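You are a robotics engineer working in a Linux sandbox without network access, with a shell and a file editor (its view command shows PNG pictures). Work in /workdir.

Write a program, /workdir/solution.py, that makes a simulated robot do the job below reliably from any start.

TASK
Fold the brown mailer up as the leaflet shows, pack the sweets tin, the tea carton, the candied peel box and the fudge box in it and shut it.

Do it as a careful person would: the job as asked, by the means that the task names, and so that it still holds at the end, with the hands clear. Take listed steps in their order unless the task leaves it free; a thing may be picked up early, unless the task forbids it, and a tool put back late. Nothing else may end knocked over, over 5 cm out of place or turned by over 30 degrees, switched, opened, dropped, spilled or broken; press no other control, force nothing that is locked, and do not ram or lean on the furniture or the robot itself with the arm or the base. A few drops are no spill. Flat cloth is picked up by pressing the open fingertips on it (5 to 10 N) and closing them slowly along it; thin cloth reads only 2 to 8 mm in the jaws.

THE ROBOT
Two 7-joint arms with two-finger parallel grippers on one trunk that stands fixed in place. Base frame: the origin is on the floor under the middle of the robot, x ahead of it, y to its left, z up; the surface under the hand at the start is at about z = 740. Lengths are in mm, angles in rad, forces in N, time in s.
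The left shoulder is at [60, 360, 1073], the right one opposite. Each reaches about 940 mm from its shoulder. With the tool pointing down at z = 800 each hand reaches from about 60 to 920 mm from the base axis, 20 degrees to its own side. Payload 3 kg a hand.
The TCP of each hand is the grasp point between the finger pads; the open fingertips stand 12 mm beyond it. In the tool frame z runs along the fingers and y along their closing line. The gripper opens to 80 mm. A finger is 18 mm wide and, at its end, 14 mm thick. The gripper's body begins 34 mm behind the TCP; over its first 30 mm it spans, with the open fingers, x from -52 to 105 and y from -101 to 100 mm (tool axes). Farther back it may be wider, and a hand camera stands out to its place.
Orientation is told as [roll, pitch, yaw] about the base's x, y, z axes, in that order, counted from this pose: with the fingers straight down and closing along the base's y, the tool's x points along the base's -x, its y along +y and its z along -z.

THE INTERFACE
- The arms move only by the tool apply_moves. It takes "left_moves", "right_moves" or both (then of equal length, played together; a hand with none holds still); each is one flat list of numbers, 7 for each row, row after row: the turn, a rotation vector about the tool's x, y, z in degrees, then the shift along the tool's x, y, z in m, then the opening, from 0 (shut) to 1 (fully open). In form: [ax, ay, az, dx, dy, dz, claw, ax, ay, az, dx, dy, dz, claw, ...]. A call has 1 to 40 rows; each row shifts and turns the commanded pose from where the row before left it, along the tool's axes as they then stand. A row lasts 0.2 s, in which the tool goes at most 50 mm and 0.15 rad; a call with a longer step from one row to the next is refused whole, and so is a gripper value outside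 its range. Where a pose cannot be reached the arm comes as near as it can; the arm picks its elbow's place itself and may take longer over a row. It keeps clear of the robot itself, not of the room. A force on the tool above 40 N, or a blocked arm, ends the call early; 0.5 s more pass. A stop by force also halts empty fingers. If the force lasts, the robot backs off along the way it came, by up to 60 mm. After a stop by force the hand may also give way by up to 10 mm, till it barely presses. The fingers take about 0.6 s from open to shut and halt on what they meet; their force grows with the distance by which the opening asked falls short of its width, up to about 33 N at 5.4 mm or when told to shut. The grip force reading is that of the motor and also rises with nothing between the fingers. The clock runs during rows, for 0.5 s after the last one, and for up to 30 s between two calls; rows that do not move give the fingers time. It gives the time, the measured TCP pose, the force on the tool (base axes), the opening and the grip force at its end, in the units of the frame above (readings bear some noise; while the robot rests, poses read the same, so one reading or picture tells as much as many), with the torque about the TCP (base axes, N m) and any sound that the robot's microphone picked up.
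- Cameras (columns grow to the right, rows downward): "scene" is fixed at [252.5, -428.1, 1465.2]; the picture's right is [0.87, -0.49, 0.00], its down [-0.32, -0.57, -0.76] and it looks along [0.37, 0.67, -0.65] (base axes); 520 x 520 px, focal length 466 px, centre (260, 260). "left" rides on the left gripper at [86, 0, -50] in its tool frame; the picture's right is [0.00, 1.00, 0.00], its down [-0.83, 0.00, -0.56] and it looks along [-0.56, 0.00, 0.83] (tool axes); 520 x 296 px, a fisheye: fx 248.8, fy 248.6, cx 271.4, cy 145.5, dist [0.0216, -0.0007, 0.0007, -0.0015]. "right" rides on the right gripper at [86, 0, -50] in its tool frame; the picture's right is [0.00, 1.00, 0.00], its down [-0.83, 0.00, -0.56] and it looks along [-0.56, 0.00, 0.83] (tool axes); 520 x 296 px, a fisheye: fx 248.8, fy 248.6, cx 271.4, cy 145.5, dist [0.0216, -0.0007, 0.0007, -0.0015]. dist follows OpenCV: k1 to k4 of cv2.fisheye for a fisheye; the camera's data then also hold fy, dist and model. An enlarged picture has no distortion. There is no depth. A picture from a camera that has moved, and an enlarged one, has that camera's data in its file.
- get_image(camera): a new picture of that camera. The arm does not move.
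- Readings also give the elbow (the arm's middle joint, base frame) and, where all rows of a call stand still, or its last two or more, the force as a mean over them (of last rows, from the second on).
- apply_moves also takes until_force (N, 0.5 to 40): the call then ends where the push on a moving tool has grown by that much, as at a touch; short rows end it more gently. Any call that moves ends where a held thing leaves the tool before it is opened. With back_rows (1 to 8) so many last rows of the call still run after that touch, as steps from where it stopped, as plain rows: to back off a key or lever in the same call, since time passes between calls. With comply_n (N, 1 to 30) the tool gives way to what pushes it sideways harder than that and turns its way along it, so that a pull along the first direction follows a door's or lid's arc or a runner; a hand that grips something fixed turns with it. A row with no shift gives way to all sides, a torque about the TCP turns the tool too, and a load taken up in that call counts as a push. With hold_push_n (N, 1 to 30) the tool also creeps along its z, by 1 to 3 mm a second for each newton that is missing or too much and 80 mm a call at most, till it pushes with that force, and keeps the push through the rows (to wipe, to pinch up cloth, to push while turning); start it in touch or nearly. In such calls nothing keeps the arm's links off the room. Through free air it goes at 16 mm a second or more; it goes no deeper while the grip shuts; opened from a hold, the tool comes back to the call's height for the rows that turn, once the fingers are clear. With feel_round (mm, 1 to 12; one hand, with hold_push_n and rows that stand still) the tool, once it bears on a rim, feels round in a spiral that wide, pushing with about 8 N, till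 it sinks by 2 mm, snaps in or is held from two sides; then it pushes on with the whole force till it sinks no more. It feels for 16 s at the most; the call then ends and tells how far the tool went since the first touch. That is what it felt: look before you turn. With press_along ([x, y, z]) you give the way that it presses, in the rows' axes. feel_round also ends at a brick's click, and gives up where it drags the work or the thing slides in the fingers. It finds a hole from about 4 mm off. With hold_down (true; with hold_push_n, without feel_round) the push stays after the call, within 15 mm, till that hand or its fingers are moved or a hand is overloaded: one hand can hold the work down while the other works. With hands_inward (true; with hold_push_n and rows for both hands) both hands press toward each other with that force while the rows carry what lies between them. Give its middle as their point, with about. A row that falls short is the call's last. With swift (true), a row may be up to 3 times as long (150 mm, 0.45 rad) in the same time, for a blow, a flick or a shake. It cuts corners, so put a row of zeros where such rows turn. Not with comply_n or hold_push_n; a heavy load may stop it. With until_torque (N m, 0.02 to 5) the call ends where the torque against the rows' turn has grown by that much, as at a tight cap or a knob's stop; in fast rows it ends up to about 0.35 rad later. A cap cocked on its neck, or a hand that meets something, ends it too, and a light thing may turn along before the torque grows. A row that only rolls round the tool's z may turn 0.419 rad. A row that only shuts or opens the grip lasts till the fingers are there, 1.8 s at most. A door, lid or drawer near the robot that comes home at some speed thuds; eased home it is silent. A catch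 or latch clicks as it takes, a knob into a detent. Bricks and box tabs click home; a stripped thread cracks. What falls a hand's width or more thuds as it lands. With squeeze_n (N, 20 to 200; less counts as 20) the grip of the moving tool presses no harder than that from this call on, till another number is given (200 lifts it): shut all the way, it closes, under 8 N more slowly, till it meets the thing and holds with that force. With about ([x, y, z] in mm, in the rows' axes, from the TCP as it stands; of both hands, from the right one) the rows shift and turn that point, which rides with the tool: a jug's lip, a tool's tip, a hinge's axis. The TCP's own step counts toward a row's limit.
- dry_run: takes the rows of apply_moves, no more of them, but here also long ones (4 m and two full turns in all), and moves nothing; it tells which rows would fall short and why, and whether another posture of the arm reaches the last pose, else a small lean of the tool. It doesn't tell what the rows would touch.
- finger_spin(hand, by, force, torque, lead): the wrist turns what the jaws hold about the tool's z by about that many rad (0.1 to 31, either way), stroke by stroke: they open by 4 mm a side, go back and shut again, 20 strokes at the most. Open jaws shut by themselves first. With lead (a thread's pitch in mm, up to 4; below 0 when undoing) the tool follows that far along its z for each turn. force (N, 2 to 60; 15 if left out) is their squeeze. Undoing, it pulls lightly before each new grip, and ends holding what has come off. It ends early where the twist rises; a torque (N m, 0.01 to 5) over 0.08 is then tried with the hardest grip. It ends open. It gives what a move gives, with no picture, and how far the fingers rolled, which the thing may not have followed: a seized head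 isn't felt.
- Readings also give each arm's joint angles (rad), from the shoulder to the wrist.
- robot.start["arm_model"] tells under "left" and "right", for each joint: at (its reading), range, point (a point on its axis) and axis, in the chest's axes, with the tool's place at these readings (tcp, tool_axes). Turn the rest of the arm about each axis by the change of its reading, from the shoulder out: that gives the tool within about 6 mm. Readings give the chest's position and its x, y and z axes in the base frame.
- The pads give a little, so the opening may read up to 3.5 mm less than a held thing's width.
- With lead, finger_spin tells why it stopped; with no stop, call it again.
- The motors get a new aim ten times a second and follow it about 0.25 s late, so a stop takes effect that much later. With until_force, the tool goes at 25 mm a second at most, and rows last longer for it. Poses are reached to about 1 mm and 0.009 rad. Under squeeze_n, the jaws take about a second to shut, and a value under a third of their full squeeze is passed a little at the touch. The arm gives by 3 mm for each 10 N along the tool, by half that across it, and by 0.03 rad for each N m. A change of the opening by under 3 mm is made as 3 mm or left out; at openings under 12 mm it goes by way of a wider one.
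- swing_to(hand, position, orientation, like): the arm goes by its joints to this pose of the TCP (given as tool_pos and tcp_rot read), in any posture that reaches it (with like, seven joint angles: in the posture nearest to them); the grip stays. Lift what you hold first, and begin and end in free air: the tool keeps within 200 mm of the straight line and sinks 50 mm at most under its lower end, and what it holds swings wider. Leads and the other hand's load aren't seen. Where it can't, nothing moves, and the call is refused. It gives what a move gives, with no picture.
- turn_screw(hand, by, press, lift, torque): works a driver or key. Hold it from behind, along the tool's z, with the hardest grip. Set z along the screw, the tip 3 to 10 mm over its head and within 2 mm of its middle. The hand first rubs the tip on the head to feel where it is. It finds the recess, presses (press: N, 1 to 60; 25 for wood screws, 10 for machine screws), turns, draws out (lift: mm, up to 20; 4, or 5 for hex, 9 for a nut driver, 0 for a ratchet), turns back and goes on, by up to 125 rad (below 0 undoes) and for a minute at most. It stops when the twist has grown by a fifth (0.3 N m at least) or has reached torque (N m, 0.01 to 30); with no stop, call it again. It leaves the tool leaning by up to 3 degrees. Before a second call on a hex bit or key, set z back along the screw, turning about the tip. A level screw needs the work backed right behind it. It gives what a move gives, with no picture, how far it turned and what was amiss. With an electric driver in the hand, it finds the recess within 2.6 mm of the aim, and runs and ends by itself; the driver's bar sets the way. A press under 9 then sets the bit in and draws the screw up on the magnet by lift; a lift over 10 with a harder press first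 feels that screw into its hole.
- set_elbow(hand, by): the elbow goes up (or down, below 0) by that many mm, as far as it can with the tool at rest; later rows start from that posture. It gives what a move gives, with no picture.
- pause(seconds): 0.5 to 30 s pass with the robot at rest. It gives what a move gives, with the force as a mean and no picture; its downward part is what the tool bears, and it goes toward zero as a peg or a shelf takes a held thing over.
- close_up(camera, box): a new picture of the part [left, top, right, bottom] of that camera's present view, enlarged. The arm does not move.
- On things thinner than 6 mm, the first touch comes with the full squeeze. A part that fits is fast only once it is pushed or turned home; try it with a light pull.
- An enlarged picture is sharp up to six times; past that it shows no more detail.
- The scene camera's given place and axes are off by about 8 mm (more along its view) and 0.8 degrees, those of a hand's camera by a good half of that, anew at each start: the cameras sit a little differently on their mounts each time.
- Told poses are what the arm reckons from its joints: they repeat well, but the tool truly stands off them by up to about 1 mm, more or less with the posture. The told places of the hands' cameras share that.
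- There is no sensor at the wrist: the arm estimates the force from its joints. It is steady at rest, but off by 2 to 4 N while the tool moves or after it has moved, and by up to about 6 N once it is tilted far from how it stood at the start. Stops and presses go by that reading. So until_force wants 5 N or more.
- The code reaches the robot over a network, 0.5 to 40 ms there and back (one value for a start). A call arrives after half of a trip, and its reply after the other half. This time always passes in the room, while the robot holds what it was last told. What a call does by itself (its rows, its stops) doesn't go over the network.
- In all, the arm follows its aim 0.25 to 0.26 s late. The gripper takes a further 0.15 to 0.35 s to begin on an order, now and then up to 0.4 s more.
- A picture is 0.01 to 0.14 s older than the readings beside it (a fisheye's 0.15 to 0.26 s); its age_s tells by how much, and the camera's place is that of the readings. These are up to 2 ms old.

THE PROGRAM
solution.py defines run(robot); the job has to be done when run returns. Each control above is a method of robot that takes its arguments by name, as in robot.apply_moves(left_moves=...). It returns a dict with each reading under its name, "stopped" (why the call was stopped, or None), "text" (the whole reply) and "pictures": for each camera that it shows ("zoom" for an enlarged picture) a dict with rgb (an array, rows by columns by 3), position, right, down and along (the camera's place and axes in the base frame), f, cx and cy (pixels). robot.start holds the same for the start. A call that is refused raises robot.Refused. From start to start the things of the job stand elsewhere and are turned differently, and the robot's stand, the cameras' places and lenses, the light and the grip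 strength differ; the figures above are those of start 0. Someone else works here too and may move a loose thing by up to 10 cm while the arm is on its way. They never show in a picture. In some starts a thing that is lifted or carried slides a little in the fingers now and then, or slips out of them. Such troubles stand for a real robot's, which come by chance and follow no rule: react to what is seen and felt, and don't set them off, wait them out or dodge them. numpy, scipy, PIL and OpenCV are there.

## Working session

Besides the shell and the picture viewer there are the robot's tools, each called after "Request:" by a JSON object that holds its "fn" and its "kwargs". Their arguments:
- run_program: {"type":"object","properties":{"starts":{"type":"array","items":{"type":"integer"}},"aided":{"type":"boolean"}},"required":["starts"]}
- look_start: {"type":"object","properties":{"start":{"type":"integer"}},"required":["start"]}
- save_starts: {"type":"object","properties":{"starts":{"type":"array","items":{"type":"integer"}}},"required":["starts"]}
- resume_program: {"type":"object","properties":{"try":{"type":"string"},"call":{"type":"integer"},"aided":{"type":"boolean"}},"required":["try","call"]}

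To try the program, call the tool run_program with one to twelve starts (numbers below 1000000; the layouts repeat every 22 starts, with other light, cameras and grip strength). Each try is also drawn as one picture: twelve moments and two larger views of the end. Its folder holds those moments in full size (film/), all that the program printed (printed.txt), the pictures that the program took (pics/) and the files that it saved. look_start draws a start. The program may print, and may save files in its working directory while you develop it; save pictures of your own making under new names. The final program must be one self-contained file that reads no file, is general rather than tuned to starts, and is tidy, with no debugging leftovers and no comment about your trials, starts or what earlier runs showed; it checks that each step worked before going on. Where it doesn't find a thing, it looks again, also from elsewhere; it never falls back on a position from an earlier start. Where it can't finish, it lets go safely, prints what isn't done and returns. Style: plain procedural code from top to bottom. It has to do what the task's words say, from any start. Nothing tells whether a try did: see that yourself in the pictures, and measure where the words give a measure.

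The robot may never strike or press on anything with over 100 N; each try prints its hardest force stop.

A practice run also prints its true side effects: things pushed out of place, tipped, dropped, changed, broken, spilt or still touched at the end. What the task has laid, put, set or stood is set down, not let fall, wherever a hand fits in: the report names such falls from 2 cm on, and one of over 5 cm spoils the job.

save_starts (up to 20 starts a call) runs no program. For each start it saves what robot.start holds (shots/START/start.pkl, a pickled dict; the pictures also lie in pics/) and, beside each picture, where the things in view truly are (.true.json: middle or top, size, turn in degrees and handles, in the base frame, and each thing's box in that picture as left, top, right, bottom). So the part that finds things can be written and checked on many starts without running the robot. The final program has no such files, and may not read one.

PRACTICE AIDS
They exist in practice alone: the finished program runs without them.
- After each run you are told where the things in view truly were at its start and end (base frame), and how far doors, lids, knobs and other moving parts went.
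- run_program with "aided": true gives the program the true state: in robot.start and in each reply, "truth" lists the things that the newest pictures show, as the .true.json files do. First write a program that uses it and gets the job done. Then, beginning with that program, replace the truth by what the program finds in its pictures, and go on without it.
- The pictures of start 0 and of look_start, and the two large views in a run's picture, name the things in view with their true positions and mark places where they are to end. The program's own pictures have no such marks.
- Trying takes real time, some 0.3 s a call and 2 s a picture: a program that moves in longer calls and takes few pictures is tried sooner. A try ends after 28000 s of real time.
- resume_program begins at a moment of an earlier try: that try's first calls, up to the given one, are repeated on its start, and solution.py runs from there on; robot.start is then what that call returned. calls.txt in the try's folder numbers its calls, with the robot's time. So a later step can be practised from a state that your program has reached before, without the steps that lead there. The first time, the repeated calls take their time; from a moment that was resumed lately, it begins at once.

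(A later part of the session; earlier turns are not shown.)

```bash
cd /workdir && cat src/a_head.py src/b_arms.py
```

```text
"""Folds the brown mailer as its leaflet shows, packs the four goods in it and shuts it.

Lengths are in mm and angles in degrees, but for the arms' joints (rad). The mailer's frame has its origin
on the table under the middle of its base, x toward its right side wall, y toward its lid and z up.
"""
from collections import namedtuple
from itertools import product
from types import SimpleNamespace

import cv2
import numpy as np
from scipy import ndimage
from scipy.spatial import cKDTree
from scipy.spatial.transform import Rotation

TABLE = 740.0
HANDS = ('left', 'right')
CAMERAS = ('left', 'right', 'scene')
OTHER = {'left': 'right', 'right': 'left'}
SIDE = {'left': -1, 'right': 1}
DOWN = np.diag([-1.0, 1.0, -1.0])

# Length, width and height of each of the goods, and its colour as log(red / green), log(blue / green).
GOODS = {
    'sweets tin': ((70, 46, 20), (0.12, -1.1)),
    'tea carton': ((76, 46, 20), (-0.40, -0.55)),
    'candied peel box': ((76, 44, 19), (0.42, -0.50)),
    'fudge box': ((72, 44, 20), (-0.27, 0.30)),
}
TABLE_HUE = np.array([-0.045, 0.03])
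CARD_HUE = np.array([0.16, -0.255])
# The map of the table: its ranges along the table's x and y, and the size of a cell.
MAP = (-300, 800), (-700, 900), 4

# The flat blank. Each panel has a parent, a point and the axis of its crease, and an outline.
PANELS = {
    'base': (None, (0, 0), (0, 0), [(-93, -59), (93, -59), (93, 59), (-93, 59)]),
    'front wall': ('base', (0, -59), (-1, 0), [(-90, -120.5), (90, -120.5), (90, -59), (-90, -59)]),
    'back wall': ('base', (0, 59), (1, 0), [(-90, 59), (90, 59), (90, 122), (-90, 122)]),
    'lid': ('back wall', (0, 122), (1, 0), [(-82, 122), (82, 122), (82, 237), (-82, 237)]),
    'tuck': ('lid', (0, 237), (1, 0), [(-77.5, 237), (77.5, 237), (77.5, 272), (71, 288), (55, 294),
                                       (-55, 294), (-71, 288), (-77.5, 272)]),
}
RIGHT_PANELS = {
    'front ear': ('front wall', 90, [(90, -118.5), (118, -116.5), (143.5, -103), (143.5, -65), (140, -61.5),
                                     (90, -61.5)]),
    'back ear': ('back wall', 90, [(90, 61.5), (140, 61.5), (143.5, 65), (143.5, 104), (118, 117.5), (90, 120)]),
    'outer wall': ('base', 93, [(93, -60.5), (156, -60.5), (156, 60.5), (93, 60.5)]),
    'wall top': ('outer wall', 156, [(156, -58), (163, -58), (163, 58), (156, 58)]),
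    'inner wall': ('wall top', 163, [(163, -56), (222, -53), (222, 53), (163, 56)]),
    'wing': ('lid', 82, [(82, 124), (93, 142), (102, 152), (114, 162), (135.5, 174), (135.5, 212), (82, 231)]),
}
PANELS.update({
    f'{hand} {name}': (f'{hand} {parent}' if parent in RIGHT_PANELS else parent, (side * x, 0), (0, -side),
                       [(side * u, v) for u, v in outline][::side])
    for hand, side in SIDE.items() for name, (parent, x, outline) in RIGHT_PANELS.items()})

# Where a shut finger fits into the corners of the blank's right side, with the way out; and the pairs that enclose it.
CORNERS = {'front': ((153.7, -75.7), -45), 'back': ((153.7, 75.7), 45), 'tuck': ((87.7, 252.2), 45)}
CORNER_PAIRS = [('front', 'back'), ('back', 'front'), ('front', 'tuck'), ('tuck', 'front')]
# What the opening reads with one layer of card in the fingers, and with a side wall that is rolled over.
CARD, DOUBLE_WALL = (1.2, 5.5), (7, 20)

Pose = namedtuple('Pose', 'T gap')
# A stroke may end with a pause or with a check of the opening. It may be left out once the tabs have clicked, and it
# may feel for the table, so that the later ones pass just over it.
Stroke = namedtuple('Stroke', 'paths step pause holds till_click feels', defaults=(0, None, False, False))
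# A step names its creases, each with the least, the usual and the greatest angle at which it then rests.
Step = namedtuple('Step', 'name strokes hands creases')
S = SimpleNamespace()


class Trouble(Exception):
    """A step did not go as it should."""


class Slip(Trouble):
    """What a hand held has left its fingers."""


# ---------------------------------------------------------------- geometry

def cs(angle):
    return np.cos(np.radians(angle)), np.sin(np.radians(angle))


def turn(axis, angle):
    """Rotation matrix about a unit axis."""
    c, s = cs(angle)
    x, y, z = axis
    cross = np.array([[0, -z, y], [z, 0, -x], [-y, x, 0]])
    return np.eye(3) + s * cross + (1 - c) * cross @ cross


def rx(angle):
    return turn((1, 0, 0), angle)


def ry(angle):
    return turn((0, 1, 0), angle)


def rz(angle):
    return turn((0, 0, 1), angle)


def frame(rotation, origin):
    T = np.eye(4)
    T[:3, :3], T[:3, 3] = rotation, origin
    return T


def flat(x, y, yaw):
    """A frame that lies on the table."""
    return frame(rz(yaw), (x, y, TABLE))


def heading(T):
    return np.degrees(np.arctan2(T[1, 0], T[0, 0]))


def pivot(point, rotation):
    point = np.array(point, float)
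    return frame(rotation, point - rotation @ point)


def carry(T, points):
    return np.asarray(points, float) @ T[:3, :3].T + T[:3, 3]


def seen_from(T, points):
    return (np.asarray(points, float) - T[:3, 3]) @ T[:3, :3]


def unit(vectors):
    return vectors / (np.linalg.norm(vectors, axis=-1, keepdims=True) + 1e-9)


def wrap(angle, period=360):
    return (angle + period / 2) % period - period / 2


def blend(A, B, t):
    spin = Rotation.from_matrix(A[:3, :3].T @ B[:3, :3]).as_rotvec()
    return frame(A[:3, :3] @ Rotation.from_rotvec(spin * t).as_matrix(), A[:3, 3] * (1 - t) + B[:3, 3] * t)


def steps_between(A, B, step, spin):
    angle = np.arccos(np.clip((np.trace(A[:3, :3].T @ B[:3, :3]) - 1) / 2, -1, 1))
    return max(1, int(np.ceil(max(np.linalg.norm(A[:3, 3] - B[:3, 3]) / step, angle / spin) - 1e-3)))


def slab(outline, half):
    """A flat piece: points along its outline with their tangents, and the half planes of its hull."""
    corners = np.array(outline, float)
    points, tangents = [], []
    for a, b in zip(corners, np.roll(corners, -1, 0)):
        n = max(1, int(np.linalg.norm(b - a) / 5))
        points += [[*(a + (b - a) * (i + 0.5) / n), half] for i in range(n)]
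        tangents += [[*unit(b - a), 0]] * n
    hull = cv2.convexHull(corners.astype(np.float32))[:, 0].astype(float)
    normals = unit(np.roll(hull, -1, 0) - hull)[:, ::-1] * (1, -1)
    return SimpleNamespace(points=np.array(points), tangents=np.array(tangents), half=half, corners=corners,
                           normals=normals, limits=(normals * hull).sum(1))


SLABS = {name: slab(panel[3], 1.5) for name, panel in PANELS.items()}
SLABS.update({name: slab(np.array([(-1, -1), (1, -1), (1, 1), (-1, 1)]) * size[:2] / 2, size[2] / 2)
              for name, (size, _) in GOODS.items()})


def tilt(state):
    """While the back crease is only a little bent, the lid stays on the table and the base tips up instead."""
    angle = state.get('back wall', 0)
    return pivot((0, 59, 1.5), rx(-angle * (angle < 25)))


def pieces(state):
    """The frames of a thing's flat pieces. A state holds its name, its place and its creases' angles."""
    root = frame(rz(state['yaw']), (state['x'], state['y'], TABLE + state.get('z', 0)))
    if state['name'] in GOODS:
        return {state['name']: root}
    frames = {}
    for name, (parent, point, axis, _) in PANELS.items():
        frames[name] = frames[parent] if parent else root @ tilt(state)
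        if state.get(name):
            frames[name] = frames[name] @ pivot((*point, 1.5), turn((*axis, 0), state[name]))
    return frames


def place(state=None):
    """The frame under a thing; the mailer's if none is named."""
    state = state or S.mailer
    return flat(state['x'], state['y'], state['yaw'])


def surface(state, spacing=14):
    """Points spread over a thing's flat pieces."""
    clouds = []
    for name, T in pieces(state).items():
        piece = SLABS[name]
        low, high = piece.corners.min(0), piece.corners.max(0)
        inner = np.mgrid[low[0]:high[0]:spacing, low[1]:high[1]:spacing].reshape(2, -1).T
        inner = inner[(inner @ piece.normals.T < piece.limits).all(1)]
        clouds.append(carry(T, np.vstack([piece.points[::2], np.c_[inner, np.full(len(inner), piece.half)]])))
    return np.vstack(clouds)


def tips(x, y, z, yaw=0, tx=0, ty=0, gap=0):
    """A hand's pose by the middle between its fingertips, in the mailer's frame.

    At yaw 0 its camera is toward the front and the fingers close along x; tx leans it to the front, ty to the right.
    """
    R = rx(tx) @ ry(ty) @ rz(yaw + 90) @ DOWN
    return Pose(frame(R, np.array([x, y, z]) - 12 * R[:, 2]), gap)


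def moved(T, pose):
    return Pose(T @ pose.T, pose.gap)


def shifted(pose, x=0, y=0, z=0):
    return moved(frame(np.eye(3), (x, y, z)), pose)


def backed(pose, distance):
    return Pose(pose.T @ frame(np.eye(3), (0, 0, -distance)), pose.gap)


def opened(pose, gap):
    return Pose(pose.T, gap)


def within(T):
    """Turns poses that are given in the frame T into poses in the mailer's frame."""
    return np.linalg.inv(place()) @ T


def dense(path, step=30, spin=0.12):
    poses = path[:1]
    for a, b in zip(path, path[1:]):
        poses += between(a, b, steps_between(a.T, b.T, step, spin))
    return poses


def between(a, b, count):
    return [Pose(blend(a.T, b.T, t), a.gap + (b.gap - a.gap) * t) for t in np.arange(1, count + 1) / count]


# ---------------------------------------------------------------- the arms

def load_arms(start):
    S.arms = {}
    for hand in HANDS:
        arm = SimpleNamespace(**{key: np.array(value, float) for key, value in start['arm_model'][hand].items()})
        arm.axis = unit(arm.axis)
        arm.cross = np.cross(np.eye(3), arm.axis[:, None])
        arm.tool_axes = Rotation.from_matrix(arm.tool_axes.T).as_matrix()
        arm.point, arm.tcp = arm.point + start['chest position'], arm.tcp + start['chest position']
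        S.arms[hand] = arm


def forward(hand, joints):
    """For rows of joint angles: the tool's axes and place, and each joint's point and axis."""
    arm = S.arms[hand]
    angles = (joints - arm.at)[..., None, None]
    turns = np.eye(3) + np.sin(angles) * arm.cross + (1 - np.cos(angles)) * (arm.cross @ arm.cross)
    R, t = np.tile(np.eye(3), (len(joints), 1, 1)), np.zeros((len(joints), 3))
    points, axes = np.zeros((2, len(joints), 7, 3))
    for i in range(7):
        points[:, i], axes[:, i] = R @ arm.point[i] + t, R @ arm.axis[i]
        R = R @ turns[:, i]
        t = points[:, i] - R @ arm.point[i]
    tcp = R @ arm.tcp + t
    slope = np.concatenate([np.cross(axes, tcp[:, None] - points) / 1000, axes], 2)
    return SimpleNamespace(R=R @ arm.tool_axes, tcp=tcp, points=points, axes=axes, slope=slope)


def follow(hand, joints, T, rounds=3):
    """Takes postures to a nearby pose by the least change. Gives them with their shape and what error is left."""
    for _ in range(rounds):
        shape = forward(hand, joints)
        error = np.c_[(T[:3, 3] - shape.tcp) / 1000, 0.5 * np.cross(shape.R, T[:3, :3], axis=-2).sum(2)]
        normal = shape.slope.transpose(0, 2, 1) @ shape.slope + 1e-4 * np.eye(6)
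        joints = joints + np.clip((shape.slope @ np.linalg.solve(normal, error[..., None]))[..., 0], -0.5, 0.5)
    return joints, shape, np.linalg.norm(error, axis=1)


def postures(hand, T):
    """The arm's elbow-up postures for one pose."""
    arm = S.arms[hand]
    bearing = np.arctan2(*(T[:2, 3] - arm.point[0, :2])[::-1])
    roll = wrap(SIDE[hand] * (bearing - np.arctan2(-T[1, 0], -T[0, 0])) + np.pi / 4, 2 * np.pi) - np.pi / 4
    joints = np.tile([SIDE[hand] * bearing, 0.5, 0, 2.1, 0, 0.8, roll], (2, 1))
    shape = forward(hand, joints)
    for pose in dense([Pose(frame(shape.R[0], shape.tcp[0]), 0), Pose(T, 0)], 50, 0.15):
        joints = follow(hand, joints, pose.T, 2)[0]
    low, high = arm.range.T
    found, way, going = [], np.outer((1, -1), np.eye(7)[0]), np.ones(2, bool)
    for _ in range(28):
        joints, shape, error = follow(hand, joints, T)
        going &= shape.points[:, 3, 2] > 1100
        turned = wrap(joints - (low + high) / 2, 2 * np.pi) + (low + high) / 2
        found += list(turned[going & (error < 3e-3) & (np.minimum(turned - low, high - turned) > 0.03).all(1)])
        idle = np.linalg.svd(shape.slope)[0][..., -1]
        way = idle * np.sign((idle * way).sum(1, keepdims=True))
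        joints = joints + 0.25 * way
    return np.array(found).reshape(-1, 7)


def hand_balls(R, tcp, gap):
    """Balls that cover a hand: their middles and radii."""
    balls = [(0, k * (gap / 2 + out), up, radius) for k in (-1, 1) for out, up, radius in ((7, 10, 10), (13, 32, 14))]
    balls += [(0, y, up, radius) for y in (-76, -38, 0, 38, 76) for up, radius in ((73, 28), (100, 31))]
    balls += [(89, 0, 78, 24), (58, 0, 110, 22), (-41, 0, 76, 20), (-36, 36, 146, 30), (-36, -36, 146, 30)]
    balls = np.array(balls + [(0, 0, up, 48) for up in (160, 205, 255)])
    local = balls[:, :3] * (1, 1, -1) + (0, 0, 12)
    return local @ np.swapaxes(R, -1, -2) + tcp[..., None, :], balls[:, 3]


def arm_balls(hand, shape):
    """Balls that cover an arm from the middle of its upper arm to its wrist."""
    shoulder, elbow, wrist = (shape.points[:, i] for i in (1, 3, 5))
    along, bracket = unit(elbow - wrist), SIDE[hand] * shape.axes[:, 5]
    balls = [((shoulder + 2 * elbow) / 3, 70), (elbow + 45 * shape.axes[:, 3], 68), (elbow - 45 * shape.axes[:, 3], 68)]
    balls += [(wrist + up * along + out * bracket, radius) for up, out, radius in (
        (300, 0, 62), (220, 0, 60), (150, 65, 42), (80, 82, 38), (0, 70, 52), (0, 0, 54))]
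    return np.stack([ball[0] for ball in balls], 1), np.array([ball[1] for ball in balls], float)


def whole_arm(hand, shape, gap):
    parts = arm_balls(hand, shape), hand_balls(shape.R, shape.tcp, gap)
    return np.concatenate([part[0] for part in parts], 1), np.concatenate([part[1] for part in parts])


def joints_now(hand):
    return np.array([S.reply[f'{hand}_joint angles']])


def arm_now(hand):
    middles, radii = whole_arm(hand, forward(hand, joints_now(hand)), S.gap[hand])
    return middles[0], radii


def on_map(distance, points):
    """A map's values under the given points."""
    cells = (seen_from(S.table, points)[..., :2] - (MAP[0][0], MAP[1][0])) / MAP[2] + 0.5
    return distance[tuple(np.moveaxis(np.clip(cells, 0, np.array(distance.shape) - 1).astype(int), -1, 0))]


def room_gap(points, layers=None):
    """How far points are from the wall and from what stands on the table."""
    gap = np.full(points.shape[:-1], 300.0)
    for height, distance in (layer for name, layer in S.layers.items() if not layers or name in layers):
        gap = np.minimum(gap, np.hypot(on_map(distance, points), np.maximum(0, points[..., 2] - TABLE - height)))
    return gap


def crowding(hand, mailer=None, company=True):
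    """A function that tells for rows of balls how far they cut into the margin that all else should be given."""
    card = cKDTree(surface(mailer or S.mailer))
    others, other_radii = arm_now(OTHER[hand])

    def depth(middles, radii):
        gaps = [room_gap(middles), room_gap(middles, ['wall']) - radii / 3, card.query(middles)[0],
                middles[..., 2] - TABLE + 10]
        if company:
            gaps.append((np.linalg.norm(middles[..., None, :] - others, axis=-1) - other_radii).min(-1) - 18)
        return np.maximum(0, 28 + radii - np.min(gaps, 0)).max(-1)
    return depth


def strain(hand, joints, path, depth):
    """For each starting posture, the worst that a path in the base frame asks of the arm. Under 1 is easy."""
    low, high = S.arms[hand].range.T
    worst = np.zeros(len(joints))
    for pose in path:
        before = joints
        joints, shape, error = follow(hand, joints, pose.T)
        elbow = shape.points[:, 3]
        inward = np.minimum(170 + SIDE[hand] * elbow[:, 1], 330 - np.hypot(elbow[:, 0], elbow[:, 1]))
        costs = (40 * (np.maximum(0, 0.3 - np.minimum(joints - low, high - joints)) ** 2).sum(1),
                 10 * np.maximum(0, np.abs(joints - before).max(1) - 0.2), 400 * np.maximum(0, error - 0.003),
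                 10 * np.maximum(0, 0.75 - joints[:, 3]) ** 2,
                 (np.maximum(0, inward) / 70) ** 2, (np.maximum(0, 1130 - elbow[:, 2]) / 80) ** 2,
                 (np.maximum(0, -SIDE[hand] * elbow[:, 1] - 430) / 90) ** 2,
                 (depth(*arm_balls(hand, shape)) / 15) ** 2)
        worst = np.maximum(worst, sum(costs))
    return worst


def ranked_postures(hand, path, mailer=None, company=True):
    """The postures in which the arm can begin a path, each with its strain, the easiest first."""
    poses = dense([moved(place(mailer), pose) for pose in path])
    joints = postures(hand, poses[0].T)
    if not len(joints):
        return []
    costs = strain(hand, joints, poses, crowding(hand, mailer, company))
    return sorted(zip(costs, joints), key=lambda option: option[0])


def ease(hand, path, mailer=None, company=True):
    options = ranked_postures(hand, path, mailer, company)
    return options[0][0] if options else np.inf


def measured(hand):
    R = Rotation.from_euler('xyz', S.reply[f'{hand}_tcp_rot']).as_matrix() @ DOWN
    return frame(R, S.reply[f'{hand}_tool_pos'])


def here(hand):
    """The pose that the hand was last told, in the mailer's frame."""
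    return Pose(within(S.aim[hand]), S.gap[hand])


def wait(seconds):
    S.reply = S.robot.pause(seconds=seconds)


def row(a, b):
    change = np.linalg.inv(a.T) @ b.T
    spin = Rotation.from_matrix(change[:3, :3]).as_rotvec(degrees=True)
    return [float(v) for v in (*spin, *change[:3, 3] / 1000, np.clip(b.gap / 80, 0, 1))]


def move(paths, step=40, spin=0.14, touch=None):
    """Takes hands along their paths together, step mm a row. With touch (N), tells whether one met something."""
    poses = {hand: [Pose(S.aim[hand], S.gap[hand])] for hand in paths}
    for i in range(max(map(len, paths.values()))):
        goals = {hand: moved(place(), path[min(i, len(path) - 1)]) for hand, path in paths.items()}
        count = max(steps_between(poses[hand][-1].T, goals[hand].T, step, spin) for hand in paths)
        for hand in paths:
            poses[hand] += between(poses[hand][-1], goals[hand], count)
    S.working = hand
    for first in range(0, len(poses[hand]) - 1, 40):
        part = {hand: poses[hand][first:first + 41] for hand in paths}
        rows = {f'{hand}_moves': sum(map(row, part[hand], part[hand][1:]), []) for hand in paths}
        S.reply = S.robot.apply_moves(**rows, **({'until_force': touch} if touch else {}))
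        S.clicks += str(S.reply.get('heard')).count('click')
        for hand in paths:
            S.aim[hand], S.gap[hand] = part[hand][-1]
        if S.reply['stopped']:
            return halt(part)
        for hand in paths:
            short = np.linalg.norm(measured(hand)[:3, 3] - S.aim[hand][:3, 3])
            if short > 6 + 0.7 * np.linalg.norm(S.reply[f'{hand}_force']):
                S.aim[hand] = measured(hand)
                raise Trouble(f'the {hand} hand fell short by {short:.0f} mm')
    return False


def halt(poses):
    """Takes note of where a call was stopped. A touch that was asked for is no trouble."""
    why = S.reply['stopped']
    touched = 'as was asked' in why
    for hand in HANDS:
        S.aim[hand] = measured(hand)
        if hand in poses:
            nearest = min(dense(poses[hand], 0.5), key=lambda p: np.linalg.norm((p.T - S.aim[hand])[:3, 3]))
            S.gap[hand] = nearest.gap
            if touched:
                S.aim[hand] = nearest.T
    if touched:
        return True
    raise (Slip if 'left the tool' in why else Trouble)(why.split(';')[0])


def grip(hand, gap=0):
    """Opens or shuts the fingers in place. Gives the opening that they reach."""
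    move({hand: [opened(here(hand), gap)] * 2})
    return S.reply[f'{hand}_opening']


def climb(hand, joints, T, heights):
    """The postures that an arm takes as its tool goes straight up, and how far it can go."""
    steps = [joints]
    low, high = S.arms[hand].range.T
    for height in heights[1:]:
        joints, _, error = follow(hand, joints, frame(np.eye(3), (0, 0, height)) @ T)
        if error[0] > 0.004 or (np.minimum(joints - low, high - joints) < 0.05).any():
            break
        steps.append(joints)
    return np.vstack(steps)


def routes(hand, goal, T, gap, depth):
    """Ways from here to a posture: up, across by the joints and down. Each with its cost and its two heights."""
    heights = np.arange(0, 281, 40)
    ends = climb(hand, joints_now(hand), S.aim[hand], heights), climb(hand, goal[None], T, heights)
    near = [depth(*whole_arm(hand, forward(hand, end), width)) for end, width in zip(ends, (S.gap[hand], gap))]
    allowed = max(near[0][0], near[1][0])
    for i in range(0, len(ends[0]), 2):
        for j in range(0, len(ends[1]), 2):
            across = np.linspace(ends[0][i], ends[1][j], 4 + int(np.abs(ends[0][i] - ends[1][j]).max() / 0.08))
            worst = depth(*whole_arm(hand, forward(hand, across), S.gap[hand]))
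            lifts = max(near[0][:i + 1].max(), near[1][:j + 1].max())
            unavoidable = np.linspace(near[0].min(), near[1].min(), len(across))
            cost = (max(0, (worst - unavoidable).max(), lifts - allowed) / 12) ** 2 + worst.mean() / 8
            yield cost + 0.02 * (i + j) + 0.04 * np.abs(across[-1] - across[0]).sum(), heights[i], heights[j], ends[1][j]


def stage(hand, path, company=True, limit=12):
    """Brings a hand to the beginning of a path, in the posture that suits the whole of it."""
    T, depth = place() @ path[0].T, crowding(hand)
    options = [(cost + route[0], *route[1:]) for cost, joints in ranked_postures(hand, path, None, company)[:6]
               if cost < limit for route in routes(hand, joints, T, path[0].gap, depth)]
    for cost, rise, drop, joints in sorted(options, key=lambda option: option[0])[:4]:
        if cost > limit + 8:
            break
        if rise:
            move({hand: [shifted(here(hand), z=rise)]}, 48)
        top = frame(np.eye(3), (0, 0, drop)) @ T
        try:
            S.reply = S.robot.swing_to(hand=hand, position=top[:3, 3].tolist(), like=joints.tolist(),
                                       orientation=Rotation.from_matrix(top[:3, :3] @ DOWN).as_euler('xyz').tolist())
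        except S.robot.Refused:
            continue
        S.aim[hand] = top
        if S.reply['stopped']:
            halt({})
        if drop or S.gap[hand] != path[0].gap:
            move({hand: [opened(here(hand), path[0].gap), path[0]]}, 48)
        return
    raise Trouble(f'the {hand} hand has no clear way to its next place')
```

```bash
cd /workdir && cat src/c_see.py src/d_room.py
```

```text
# ---------------------------------------------------------------- pictures

def make_view(camera, picture):
    """A picture with its colours split into hue, set right for the camera's cast, and brightness."""
    log = np.log(picture['rgb'].astype(np.float32) + 8)
    hue = cv2.GaussianBlur(log[..., (0, 2)] - log[..., 1:2], (0, 0), 0.6)
    light = log.mean(2)
    if camera not in S.cast:
        S.cast[camera] = np.median(hue[(np.abs(hue).max(2) < 0.22) & (light > 4.1)], 0) - TABLE_HUE / 4
    usable = cv2.erode((light > 2.7).astype(np.float32), np.ones((3, 3)))
    if camera in HANDS:
        for u, v, reach in ((picture['cx'] + k * (18 + 1.2 * S.gap[camera]), 243, 40) for k in (-1, 1)):
            cv2.circle(usable, (int(u), v), reach, 0, -1)
        usable[245:] = 0
    view = SimpleNamespace(camera=camera, picture=picture, hue=(hue - S.cast[camera]).astype(np.float32),
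                           light=light, usable=usable, likeness={},
                           axes=np.array([picture[k] for k in ('right', 'down', 'along')]).T)
    for hand in set(HANDS) - {camera}:
        middles, radii = arm_now(hand)
        ahead = seen_from(eye(view), middles)
        sizes = 1.15 * picture['f'] * radii / np.maximum(ahead[:, 2], radii)
        for pixel, size, depth in zip(project(view, middles), sizes, ahead[:, 2]):
            if depth > 60:
                cv2.circle(usable, (int(pixel[0]), int(pixel[1])), int(size), 0, -1)
    return view


def take(camera, points=None):
    """A new view; the scene camera's is enlarged to the given points."""
    if points is None:
        return make_view(camera, S.robot.get_image(camera=camera)['pictures'][camera])
    pixels = project(S.scene, points)
    size = S.scene.light.shape[::-1]
    half = min(np.ptp(pixels, axis=0).max() / 2 + 15, min(size) / 2)
    middle = np.clip((pixels.min(0) + pixels.max(0)) / 2, half, np.array(size) - half)
    box = [int(v) for v in (*(middle - half), *(middle + half))]
    return make_view(camera, S.robot.close_up(camera=camera, box=box)['pictures']['zoom'])


def likeness(view, name):
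    """How much each pixel has the colour of the card or of one of the goods, from 0 to 1."""
    if name not in view.likeness:
        line = (GOODS[name][1] if name in GOODS else CARD_HUE) - TABLE_HUE
        size = np.linalg.norm(line)
        along = (view.hue - TABLE_HUE) @ line / size ** 2
        across = np.abs((view.hue - TABLE_HUE) @ (line[1], -line[0])) / size ** 2
        if name in GOODS:
            like = np.clip(along / 0.6, 0, 1) * np.clip(3 - 8 * across / (np.abs(along) + 0.2), 0, 1)
        else:
            like = np.clip(np.minimum(along, 6 - 2.5 * along), 0, 1) * np.clip(3 - 6 * across, 0, 1)
        view.likeness[name] = like.astype(np.float32)
    return view.likeness[name]


def eye(view, mounts=None):
    """The camera's frame, with the error of its mount taken out."""
    error = (mounts or S.mounts)[view.camera]
    T = frame(view.axes, view.picture['position'])
    return T @ frame(rx(error[3]) @ ry(error[4]) @ rz(error[5]), error[:3])


def project(view, points, mounts=None):
    picture = view.picture
    p = seen_from(eye(view, mounts), points)
    radius = np.hypot(p[..., 0], p[..., 1]) + 1e-9
    angle = np.arctan2(radius, p[..., 2])
    if picture.get('model') == 'fisheye':
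        bent = np.minimum(angle, 1.5)
        bent = bent * (1 + sum(k * bent ** (2 * i + 2) for i, k in enumerate(picture['dist'])))
    else:
        bent = np.tan(np.minimum(angle, 1.5))
    focal = np.array([picture['f'], picture.get('fy', picture['f'])])
    return p[..., :2] * (bent / radius)[..., None] * focal + (picture['cx'] - 0.5, picture['cy'] - 0.5)


def sample(image, pixels):
    return cv2.remap(image, np.atleast_3d(pixels).reshape(len(pixels), -1, 2).astype(np.float32), None,
                     cv2.INTER_LINEAR)


def first_hit(frames, origin, rays):
    """For each ray, how far it goes till it meets one of the pieces."""
    nearest = np.full(len(rays), 9999.0)
    for name, T in frames.items():
        piece = SLABS[name]
        start, ways = seen_from(T, origin), rays @ T[:3, :3]
        far = (piece.half - start[2]) / np.where(np.abs(ways[:, 2]) < 1e-6, 1e-6, ways[:, 2])
        inside = ((start[:2] + far[:, None] * ways[:, :2]) @ piece.normals.T < piece.limits + 0.5).all(1)
        nearest = np.where(inside & (far > 0), np.minimum(nearest, far), nearest)
    return nearest


def rim(view, state):
    """The edges of a thing as a view would show them: points, outward ways, and which lie against the room."""
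    frames = pieces(state)
    origin = eye(view)[:3, 3]
    names, local, points, ways = [], [], [], []
    for name, T in frames.items():
        piece = SLABS[name]
        start = seen_from(T, origin)
        way = unit(np.cross(piece.tangents, piece.points - start))
        way *= np.sign(np.cross(piece.tangents, (0, 0, 1))[:, None] @ way[..., None] + 1e-9)[:, 0]
        edge = piece.points + np.sign(way) * (0, 0, piece.half)
        names += [name] * len(edge)
        local.append(edge)
        points.append(carry(T, edge))
        ways.append(way @ T[:3, :3].T)
    names, local, points, ways = np.array(names), np.vstack(local), np.vstack(points), np.vstack(ways)
    depth = np.linalg.norm(points - origin, axis=1)
    pixels = project(view, points)
    across = project(view, points + ways) - pixels
    scale = np.linalg.norm(across, axis=1)
    ahead, beside, beyond = (first_hit(frames, origin, unit(points + out * ways - origin)) for out in (0, 2, 4))
    free = beyond > 9000
    shown = (ahead > depth - 6) & (free | (2 * beside - beyond > depth + 12)) & (scale > 0.05)
    shown &= sample(view.usable, pixels)[:, 0] > 0.9
    return SimpleNamespace(names=names[shown], local=local[shown], pixels=pixels[shown], scale=scale[shown],
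                           across=unit(across[shown]), free=free[shown])


def measure(view, state, reach):
    """Where the picture has a thing's edges, searched within reach of where the state puts them.

    Against the room an edge is told by the colour, and against the thing itself by the brightness.
    """
    edges = rim(view, state)
    if not len(edges.pixels):
        return None
    span = np.maximum(reach * edges.scale, 2)[:, None]
    offsets = np.arange(-int(span.max()) - 4, int(span.max()) + 5)
    along = edges.pixels[:, None] + offsets[:, None] * edges.across[:, None]
    like = sample(likeness(view, state['name']), along)
    fade, shade = (ndimage.correlate1d(profile, np.array([1, 1, 1, 0, -1, -1, -1]) / 3, mode='nearest')
                   for profile in (like, sample(view.light, along)))
    drop = np.where(edges.free[:, None], fade, np.minimum(2.5 * np.abs(shade), 0.6) * (np.abs(fade) < 0.4) * like)
    drop *= ndimage.minimum_filter1d(sample(view.usable, along), 7) > 0.9
    best = np.argmax(drop * np.exp(-0.5 * (offsets / span) ** 2) * (np.abs(offsets) <= span), 1)
    for _ in range(3):
        best = np.clip(best, 1, len(offsets) - 2)
        a, b, c = around = np.array([drop[np.arange(len(best)), best + k] for k in (-1, 0, 1)])
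        peak, best = best, best + around.argmax(0) - 1
    shift = offsets[peak] + np.clip(0.5 * (a - c) / np.minimum(a - 2 * b + c, -1e-3), -0.5, 0.5)
    return SimpleNamespace(**vars(edges), view=view, found=edges.pixels + shift[:, None] * edges.across,
                           weight=np.where(b > 0.2, b, 0), near=np.exp(-0.5 * (shift / span[:, 0]) ** 2))


def support(views, state, reach=2.5):
    """How far the pictures bear a state out: edges that are found count for it, missing ones against it."""
    marks = [mark for mark in (measure(view, state, reach) for view in views) if mark]
    return sum((np.minimum(1, 2 * mark.weight) * mark.near - np.where(mark.free, 0.5, 0.3)).sum() for mark in marks)


def misfit(marks, state, mounts):
    """How many pixels each measured edge lies off the model."""
    frames = pieces(state)
    errors = []
    for mark in marks:
        points = np.zeros_like(mark.local)
        for name, T in frames.items():
            points[mark.names == name] = carry(T, mark.local[mark.names == name])
        errors.append(((project(mark.view, points, mounts) - mark.found) * mark.across).sum(1))
    return np.concatenate(errors)


def fit(views, state, spread, reaches=(12, 6, 3, 2), cameras=()):
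    """Fits a thing's outline to the pictures. Spread names what is free, and how uncertain it is.

    The mounts of the given cameras are fitted along with it. Gives the new state, and the share of the
    edges in view that the pictures bear out.
    """
    keys = list(spread)
    sigma = np.concatenate([list(spread.values())] + [[6] * 3 + [0.6] * 3 if camera == 'scene' else
                                                      [3.5] * 3 + [0.4] * 3 for camera in cameras])

    def unpack(x):
        values = x * sigma
        mounts = dict(zip(cameras, values[len(keys):].reshape(-1, 6)))
        return {**state, **{key: state.get(key, 0) + v for key, v in zip(keys, values)}}, {**S.mounts, **mounts}

    x = np.concatenate([np.zeros(len(keys))] + [S.mounts[camera] for camera in cameras]) / sigma
    for reach in reaches:
        now, S.mounts = unpack(x)
        marks = [mark for mark in (measure(view, now, reach) for view in views) if mark]
        if not marks:
            return state, 0
        weight, scale = (np.concatenate([getattr(mark, key) for mark in marks]) for key in ('weight', 'scale'))
        error = misfit(marks, *unpack(x))
        slope = np.array([misfit(marks, *unpack(x + 0.01 * e)) - error for e in np.eye(len(x))]).T / 0.01
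        for _ in range(4):
            trust = weight / (1 + (error / np.maximum(0.7, reach * scale / 3)) ** 2) / 9
            change = -np.linalg.solve(slope.T * trust @ slope + np.eye(len(x)), slope.T @ (trust * error) + x)
            x, error = x + change, error + slope @ change
    now, S.mounts = unpack(x)
    good = (weight > 0) & (np.abs(error) < np.maximum(1.2, 1.5 * scale))
    return now, good.sum() / max(len(good), 20 if state['name'] in GOODS else 150)


def table_grid(T, x_range, y_range, cell, z=0):
    """Points over a part of the table, as rows along the frame's x and columns along its y."""
    x, y = np.meshgrid(np.arange(*x_range, cell), np.arange(*y_range, cell), indexing='ij')
    return carry(T, np.dstack([x, y, np.full(x.shape, z)]))


def from_above(views, images, points):
    """The mean of the views' images at the given points, and how many views show each point."""
    total = count = 0
    for view, image in zip(views, images):
        pixels = project(view, points)
        shown = sample(view.usable, pixels) > 0.9
        total, count = total + shown * sample(image.astype(np.float32), pixels), count + shown
    return total / np.maximum(count, 1), count


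def footprint(state, T, x_range, y_range, cell):
    """A mask of what a thing covers, on the grid of table_grid."""
    mask = np.zeros((len(np.arange(*x_range, cell)), len(np.arange(*y_range, cell))), np.uint8)
    for name, piece in pieces(state).items():
        corners = SLABS[name].corners
        corners = seen_from(T, carry(piece, np.c_[corners, np.zeros(len(corners))]))[:, :2]
        cv2.fillPoly(mask, [np.int32(16 * (corners - (x_range[0], y_range[0]))[:, ::-1] / cell)], 1, shift=4)
    return mask


def search(views, name, T, grid, allowed=1):
    """The places on a grid where a thing's outline matches its colour, the best first: state and match, 1 at best."""
    half, ring, height, period = (72, 16, 16, 180) if name in GOODS else (330, 30, 3, 360)
    cell, points = grid[2], table_grid(T, *grid, height)
    like, count = from_above(views, [likeness(view, name) ** 2 for view in views], points)
    like = np.pad((2 * like - 1) * (count > 0), half // cell).astype(np.float32)
    matches = []
    for yaw in range(0, period, 4):
        mask = footprint(dict(name=name, x=0, y=0, yaw=yaw), flat(0, 0, 0), (-half, half + 1), (-half, half + 1), cell)
        template = 2.0 * mask - cv2.dilate(mask, np.ones((2 * ring // cell + 1,) * 2))
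        matches.append(cv2.matchTemplate(like, np.float32(template / np.abs(template).sum()), cv2.TM_CCORR))
    match, yaws, found = np.max(matches, 0) * allowed, wrap(heading(T) + 4 * np.argmax(matches, 0)), []
    for _ in range(3):
        best = np.unravel_index(match.argmax(), match.shape)
        found.append((dict(name=name, x=points[best][0], y=points[best][1], yaw=yaws[best]), match[best]))
        match[np.linalg.norm(points - points[best], axis=2) < 50] = 0
    return found


# ---------------------------------------------------------------- the room

def find_table(views):
    """The table's frame: its origin on the front edge, where the floor's colour ends, and x across that edge."""
    cell, x_range, y_range = 5, (-100, 1000), (-900, 900)
    points = table_grid(flat(0, 0, 0), x_range, y_range, cell)
    bare = cv2.dilate(footprint(S.mailer, flat(0, 0, 0), x_range, y_range, cell), np.ones((9, 9))) == 0
    slopes = np.zeros((2, *bare.shape))
    for view in views:
        floor, shown = from_above([view], [np.minimum(1, 2 * likeness(view, 'mailer'))], points)
        slopes += np.gradient(cv2.GaussianBlur(floor, (0, 0), 1)) * ndimage.binary_erosion(bare & (shown > 0), None, 3)
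    best = -np.inf
    for yaw in np.arange(-75, 75, 0.5):
        way = np.array(cs(yaw))
        bins = np.maximum(0, points[..., :2] @ way / 3).astype(int)
        drop = ndimage.gaussian_filter1d(np.bincount(bins.ravel(), -np.tensordot(way, slopes, 1).ravel()), 2)
        drop = drop[40:int(way @ (S.mailer['x'], S.mailer['y']) / 3)]
        if len(drop) and drop.max() > best:
            best, table = drop.max(), flat(*way * (3 * (np.argmax(drop) + 40.5)), yaw)
    return table


def distances(mask):
    return ndimage.distance_transform_edt(~mask) * MAP[2] if mask.any() else np.full(mask.shape, 999.0)


def find_wall(views):
    """How far along the table its end meets the wall, which shows as a straight step to a lighter and warmer grey."""
    points, steps = table_grid(S.table, (20, 450), *MAP[1:]), []
    for view in views:
        pixels = project(view, points)
        shade = sample(view.light + 2 * (view.hue[..., 0] - view.hue[..., 1]), pixels)
        shade[sample(view.usable, pixels) < 0.9] = np.nan
        steps.append(shade[:, 4:] - shade[:, :-4])
    along = np.arange(*MAP[1], MAP[2])[2:-2]
    step = np.ma.median(np.ma.masked_invalid(np.vstack(steps)), 0).filled(0)
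    return along[np.argmax(step * (along > seen_from(S.table, place()[:3, 3])[1] + 200))]


def off_table(views):
    """A map of how far the hue is from that of the table round the blank; NaN where no view shows it."""
    points = table_grid(S.table, *MAP)
    near = distances(footprint(S.mailer, S.table, *MAP) > 0)
    ring = (near > 15) & (near < 90) & (seen_from(S.table, points)[..., 0] > 20)
    maps = []
    for view in views:
        pixels = project(view, points)
        hue, shown = sample(view.hue, pixels), sample(view.usable, pixels) > 0.9
        table = hue[ring & shown & (np.abs(hue).max(2) < 0.15)]
        if len(table) > 100:
            maps.append(np.ma.array(hue - np.median(table, 0), mask=np.dstack([~shown] * 2)))
    return np.abs(np.ma.median(np.ma.array(maps), 0).filled(np.nan)).max(2)


def map_room(views):
    """Maps the wall at the table's end, and the tall and the low things on the table. Finds the goods."""
    u, v = np.moveaxis(seen_from(S.table, table_grid(S.table, *MAP))[..., :2], -1, 0)
    tint, beyond = off_table(views), v >= find_wall(views)
    top = (u > 15) & (distances(beyond) > 15) & (distances(footprint(S.mailer, S.table, *MAP) > 0) > 10)
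    pale = ndimage.binary_opening(top & ~(tint < 0.055) & ~(tint > 0.17), np.ones((6, 6)))
    taken = ndimage.binary_opening(top & ~(tint < 0.065), np.ones((2, 2)))
    tall = taken & (distances(pale) < 50)
    S.layers = dict(wall=(2000, distances(beyond)), tall=(350, distances(tall)))
    S.free = np.uint8((u > 0) & ~beyond & ~tall)
    S.goods = {}
    for name in GOODS:
        find_goods(views, name)
    blobs = ndimage.label(taken & ~tall & (S.layers['goods'][1] > 16))[0]
    S.layers['low'] = (55, distances((blobs > 0) & (np.bincount(blobs.ravel())[blobs] > 160)))


def map_uncovered(views):
    """Adds the coloured things to the map that lay under the blank or that it has drawn along."""
    points = table_grid(S.table, *MAP)
    tint, shown = from_above(views, [(np.abs(view.hue).max(2) > 0.6) for view in views], points)
    near = distances(footprint(S.mailer, S.table, *MAP) > 0) < 120
    taken = ndimage.binary_opening((tint > 0.9) & near & (S.free > 0) & (S.layers['goods'][1] > 40), np.ones((3, 3)))
    S.layers['low'] = (55, np.minimum(S.layers['low'][1], distances(taken)))


def find_goods(views, name, radius=None, least=0.6):
    """Searches for one of the goods, if need be only round its last place. Tells whether the pictures show it."""
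    allowed = S.free > footprint(S.mailer, S.table, *MAP)
    if radius:
        allowed = allowed * (np.linalg.norm(table_grid(S.table, *MAP) - place(S.goods[name])[:3, 3], axis=2) < radius)
    fits = [fit(views, {**state, 'yaw': state['yaw'] + turned}, dict(x=10, y=10, yaw=10), (14, 10, 6, 3, 2))
            for state, match in search(views, name, S.table, MAP, allowed) if match > 0.42 for turned in (0, 90)]
    found = [state for state, share in fits if share > least]
    if found:
        S.goods[name] = max(found, key=lambda state: support(views, state))
    map_goods()
    return bool(found)


def map_goods():
    covered = sum((footprint(state, S.table, *MAP) for state in S.goods.values()), np.zeros_like(S.free))
    S.layers['goods'] = (22, distances(covered > 0))


def easiest(hand, paths, bias=0.3):
    """Of paths in order of preference, the one that suits the arm best."""
    best, chosen = np.inf, paths[0]
    for i, path in enumerate(paths):
        if bias * i < best:
            cost = ease(hand, path) + brushing(spot(S.mailer), path) + bias * i
            if cost < best:
                best, chosen = cost, path
    return chosen


def look_from(hand, pose):
    """Takes a hand to a pose, or as near to it as suits its arm. Tells whether it got there."""
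    shoulder = seen_from(place(), S.arms[hand].point[0])
    way = unit((shoulder - pose.T[:3, 3]) * (1, 1, 0))
    paths = [[shifted(pose, *way * pull + (0, 0, rise))]
             for pull, rise in ((0, 0), (0, 50), (60, 0), (-60, 30), (120, 30), (-120, 60), (180, 60))]
    try:
        stage(hand, easiest(hand, paths, 0.5))
    except Trouble as trouble:
        print(f'While going to look: {trouble}.')
        return False
    return True


def look_with_both(poses):
    """Takes pictures from a pose for each hand. A hand that finds no way to its pose tries again after the other."""
    for hand in [hand for hand, pose in poses.items() if not look_from(hand, pose)]:
        look_from(hand, poses[hand])
    wait(0.5)
    return [take(hand) for hand in HANDS]


def look_round():
    """Looks at the mailer and the table round it from high in front and from the sides."""
    middle = carry(place(), (0, 55, 0))
    ahead = within(flat(*middle[:2], np.degrees(np.arctan2(middle[1], middle[0])) * 0.8 - 96))
    views = []
    for where in (lambda side: tips(side * 170, -170, 340, 0, -19, gap=80),
                  lambda side: tips(side * 190, -30, 230, side * 90, gap=80)):
        order = sorted(HANDS, key=lambda hand: np.linalg.norm(S.aim[hand][:2, 3] - middle[:2]))
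        views += look_with_both({hand: moved(ahead, where(SIDE[hand])) for hand in order})
    return views + [take('scene', surface(S.mailer))]


def survey():
    """Finds the blank and maps the table. The blank's known outline also shows how the cameras sit."""
    views = [make_view(camera, picture) for camera, picture in S.robot.start['pictures'].items()]
    S.scene = next(view for view in views if view.camera == 'scene')
    for _ in range(3):
        S.mailer = search(views, 'mailer', flat(0, 0, 0), ((100, 1050), (-750, 750), 6))[0][0]
        S.mailer = fit(views, S.mailer, dict(x=30, y=30, yaw=10), (30, 20, 12, 6, 3), CAMERAS)[0]
        views += look_round()
        S.mailer, share = fit(views, S.mailer, dict(x=10, y=10, yaw=3), (8, 5, 3, 2, 2), CAMERAS)
        if share > 0.55:
            S.table = find_table(views)
            map_room(views)
            return views
        views, S.mounts = views[-5:], {camera: np.zeros(6) for camera in CAMERAS}
    raise Trouble('the blank is not to be seen')
```

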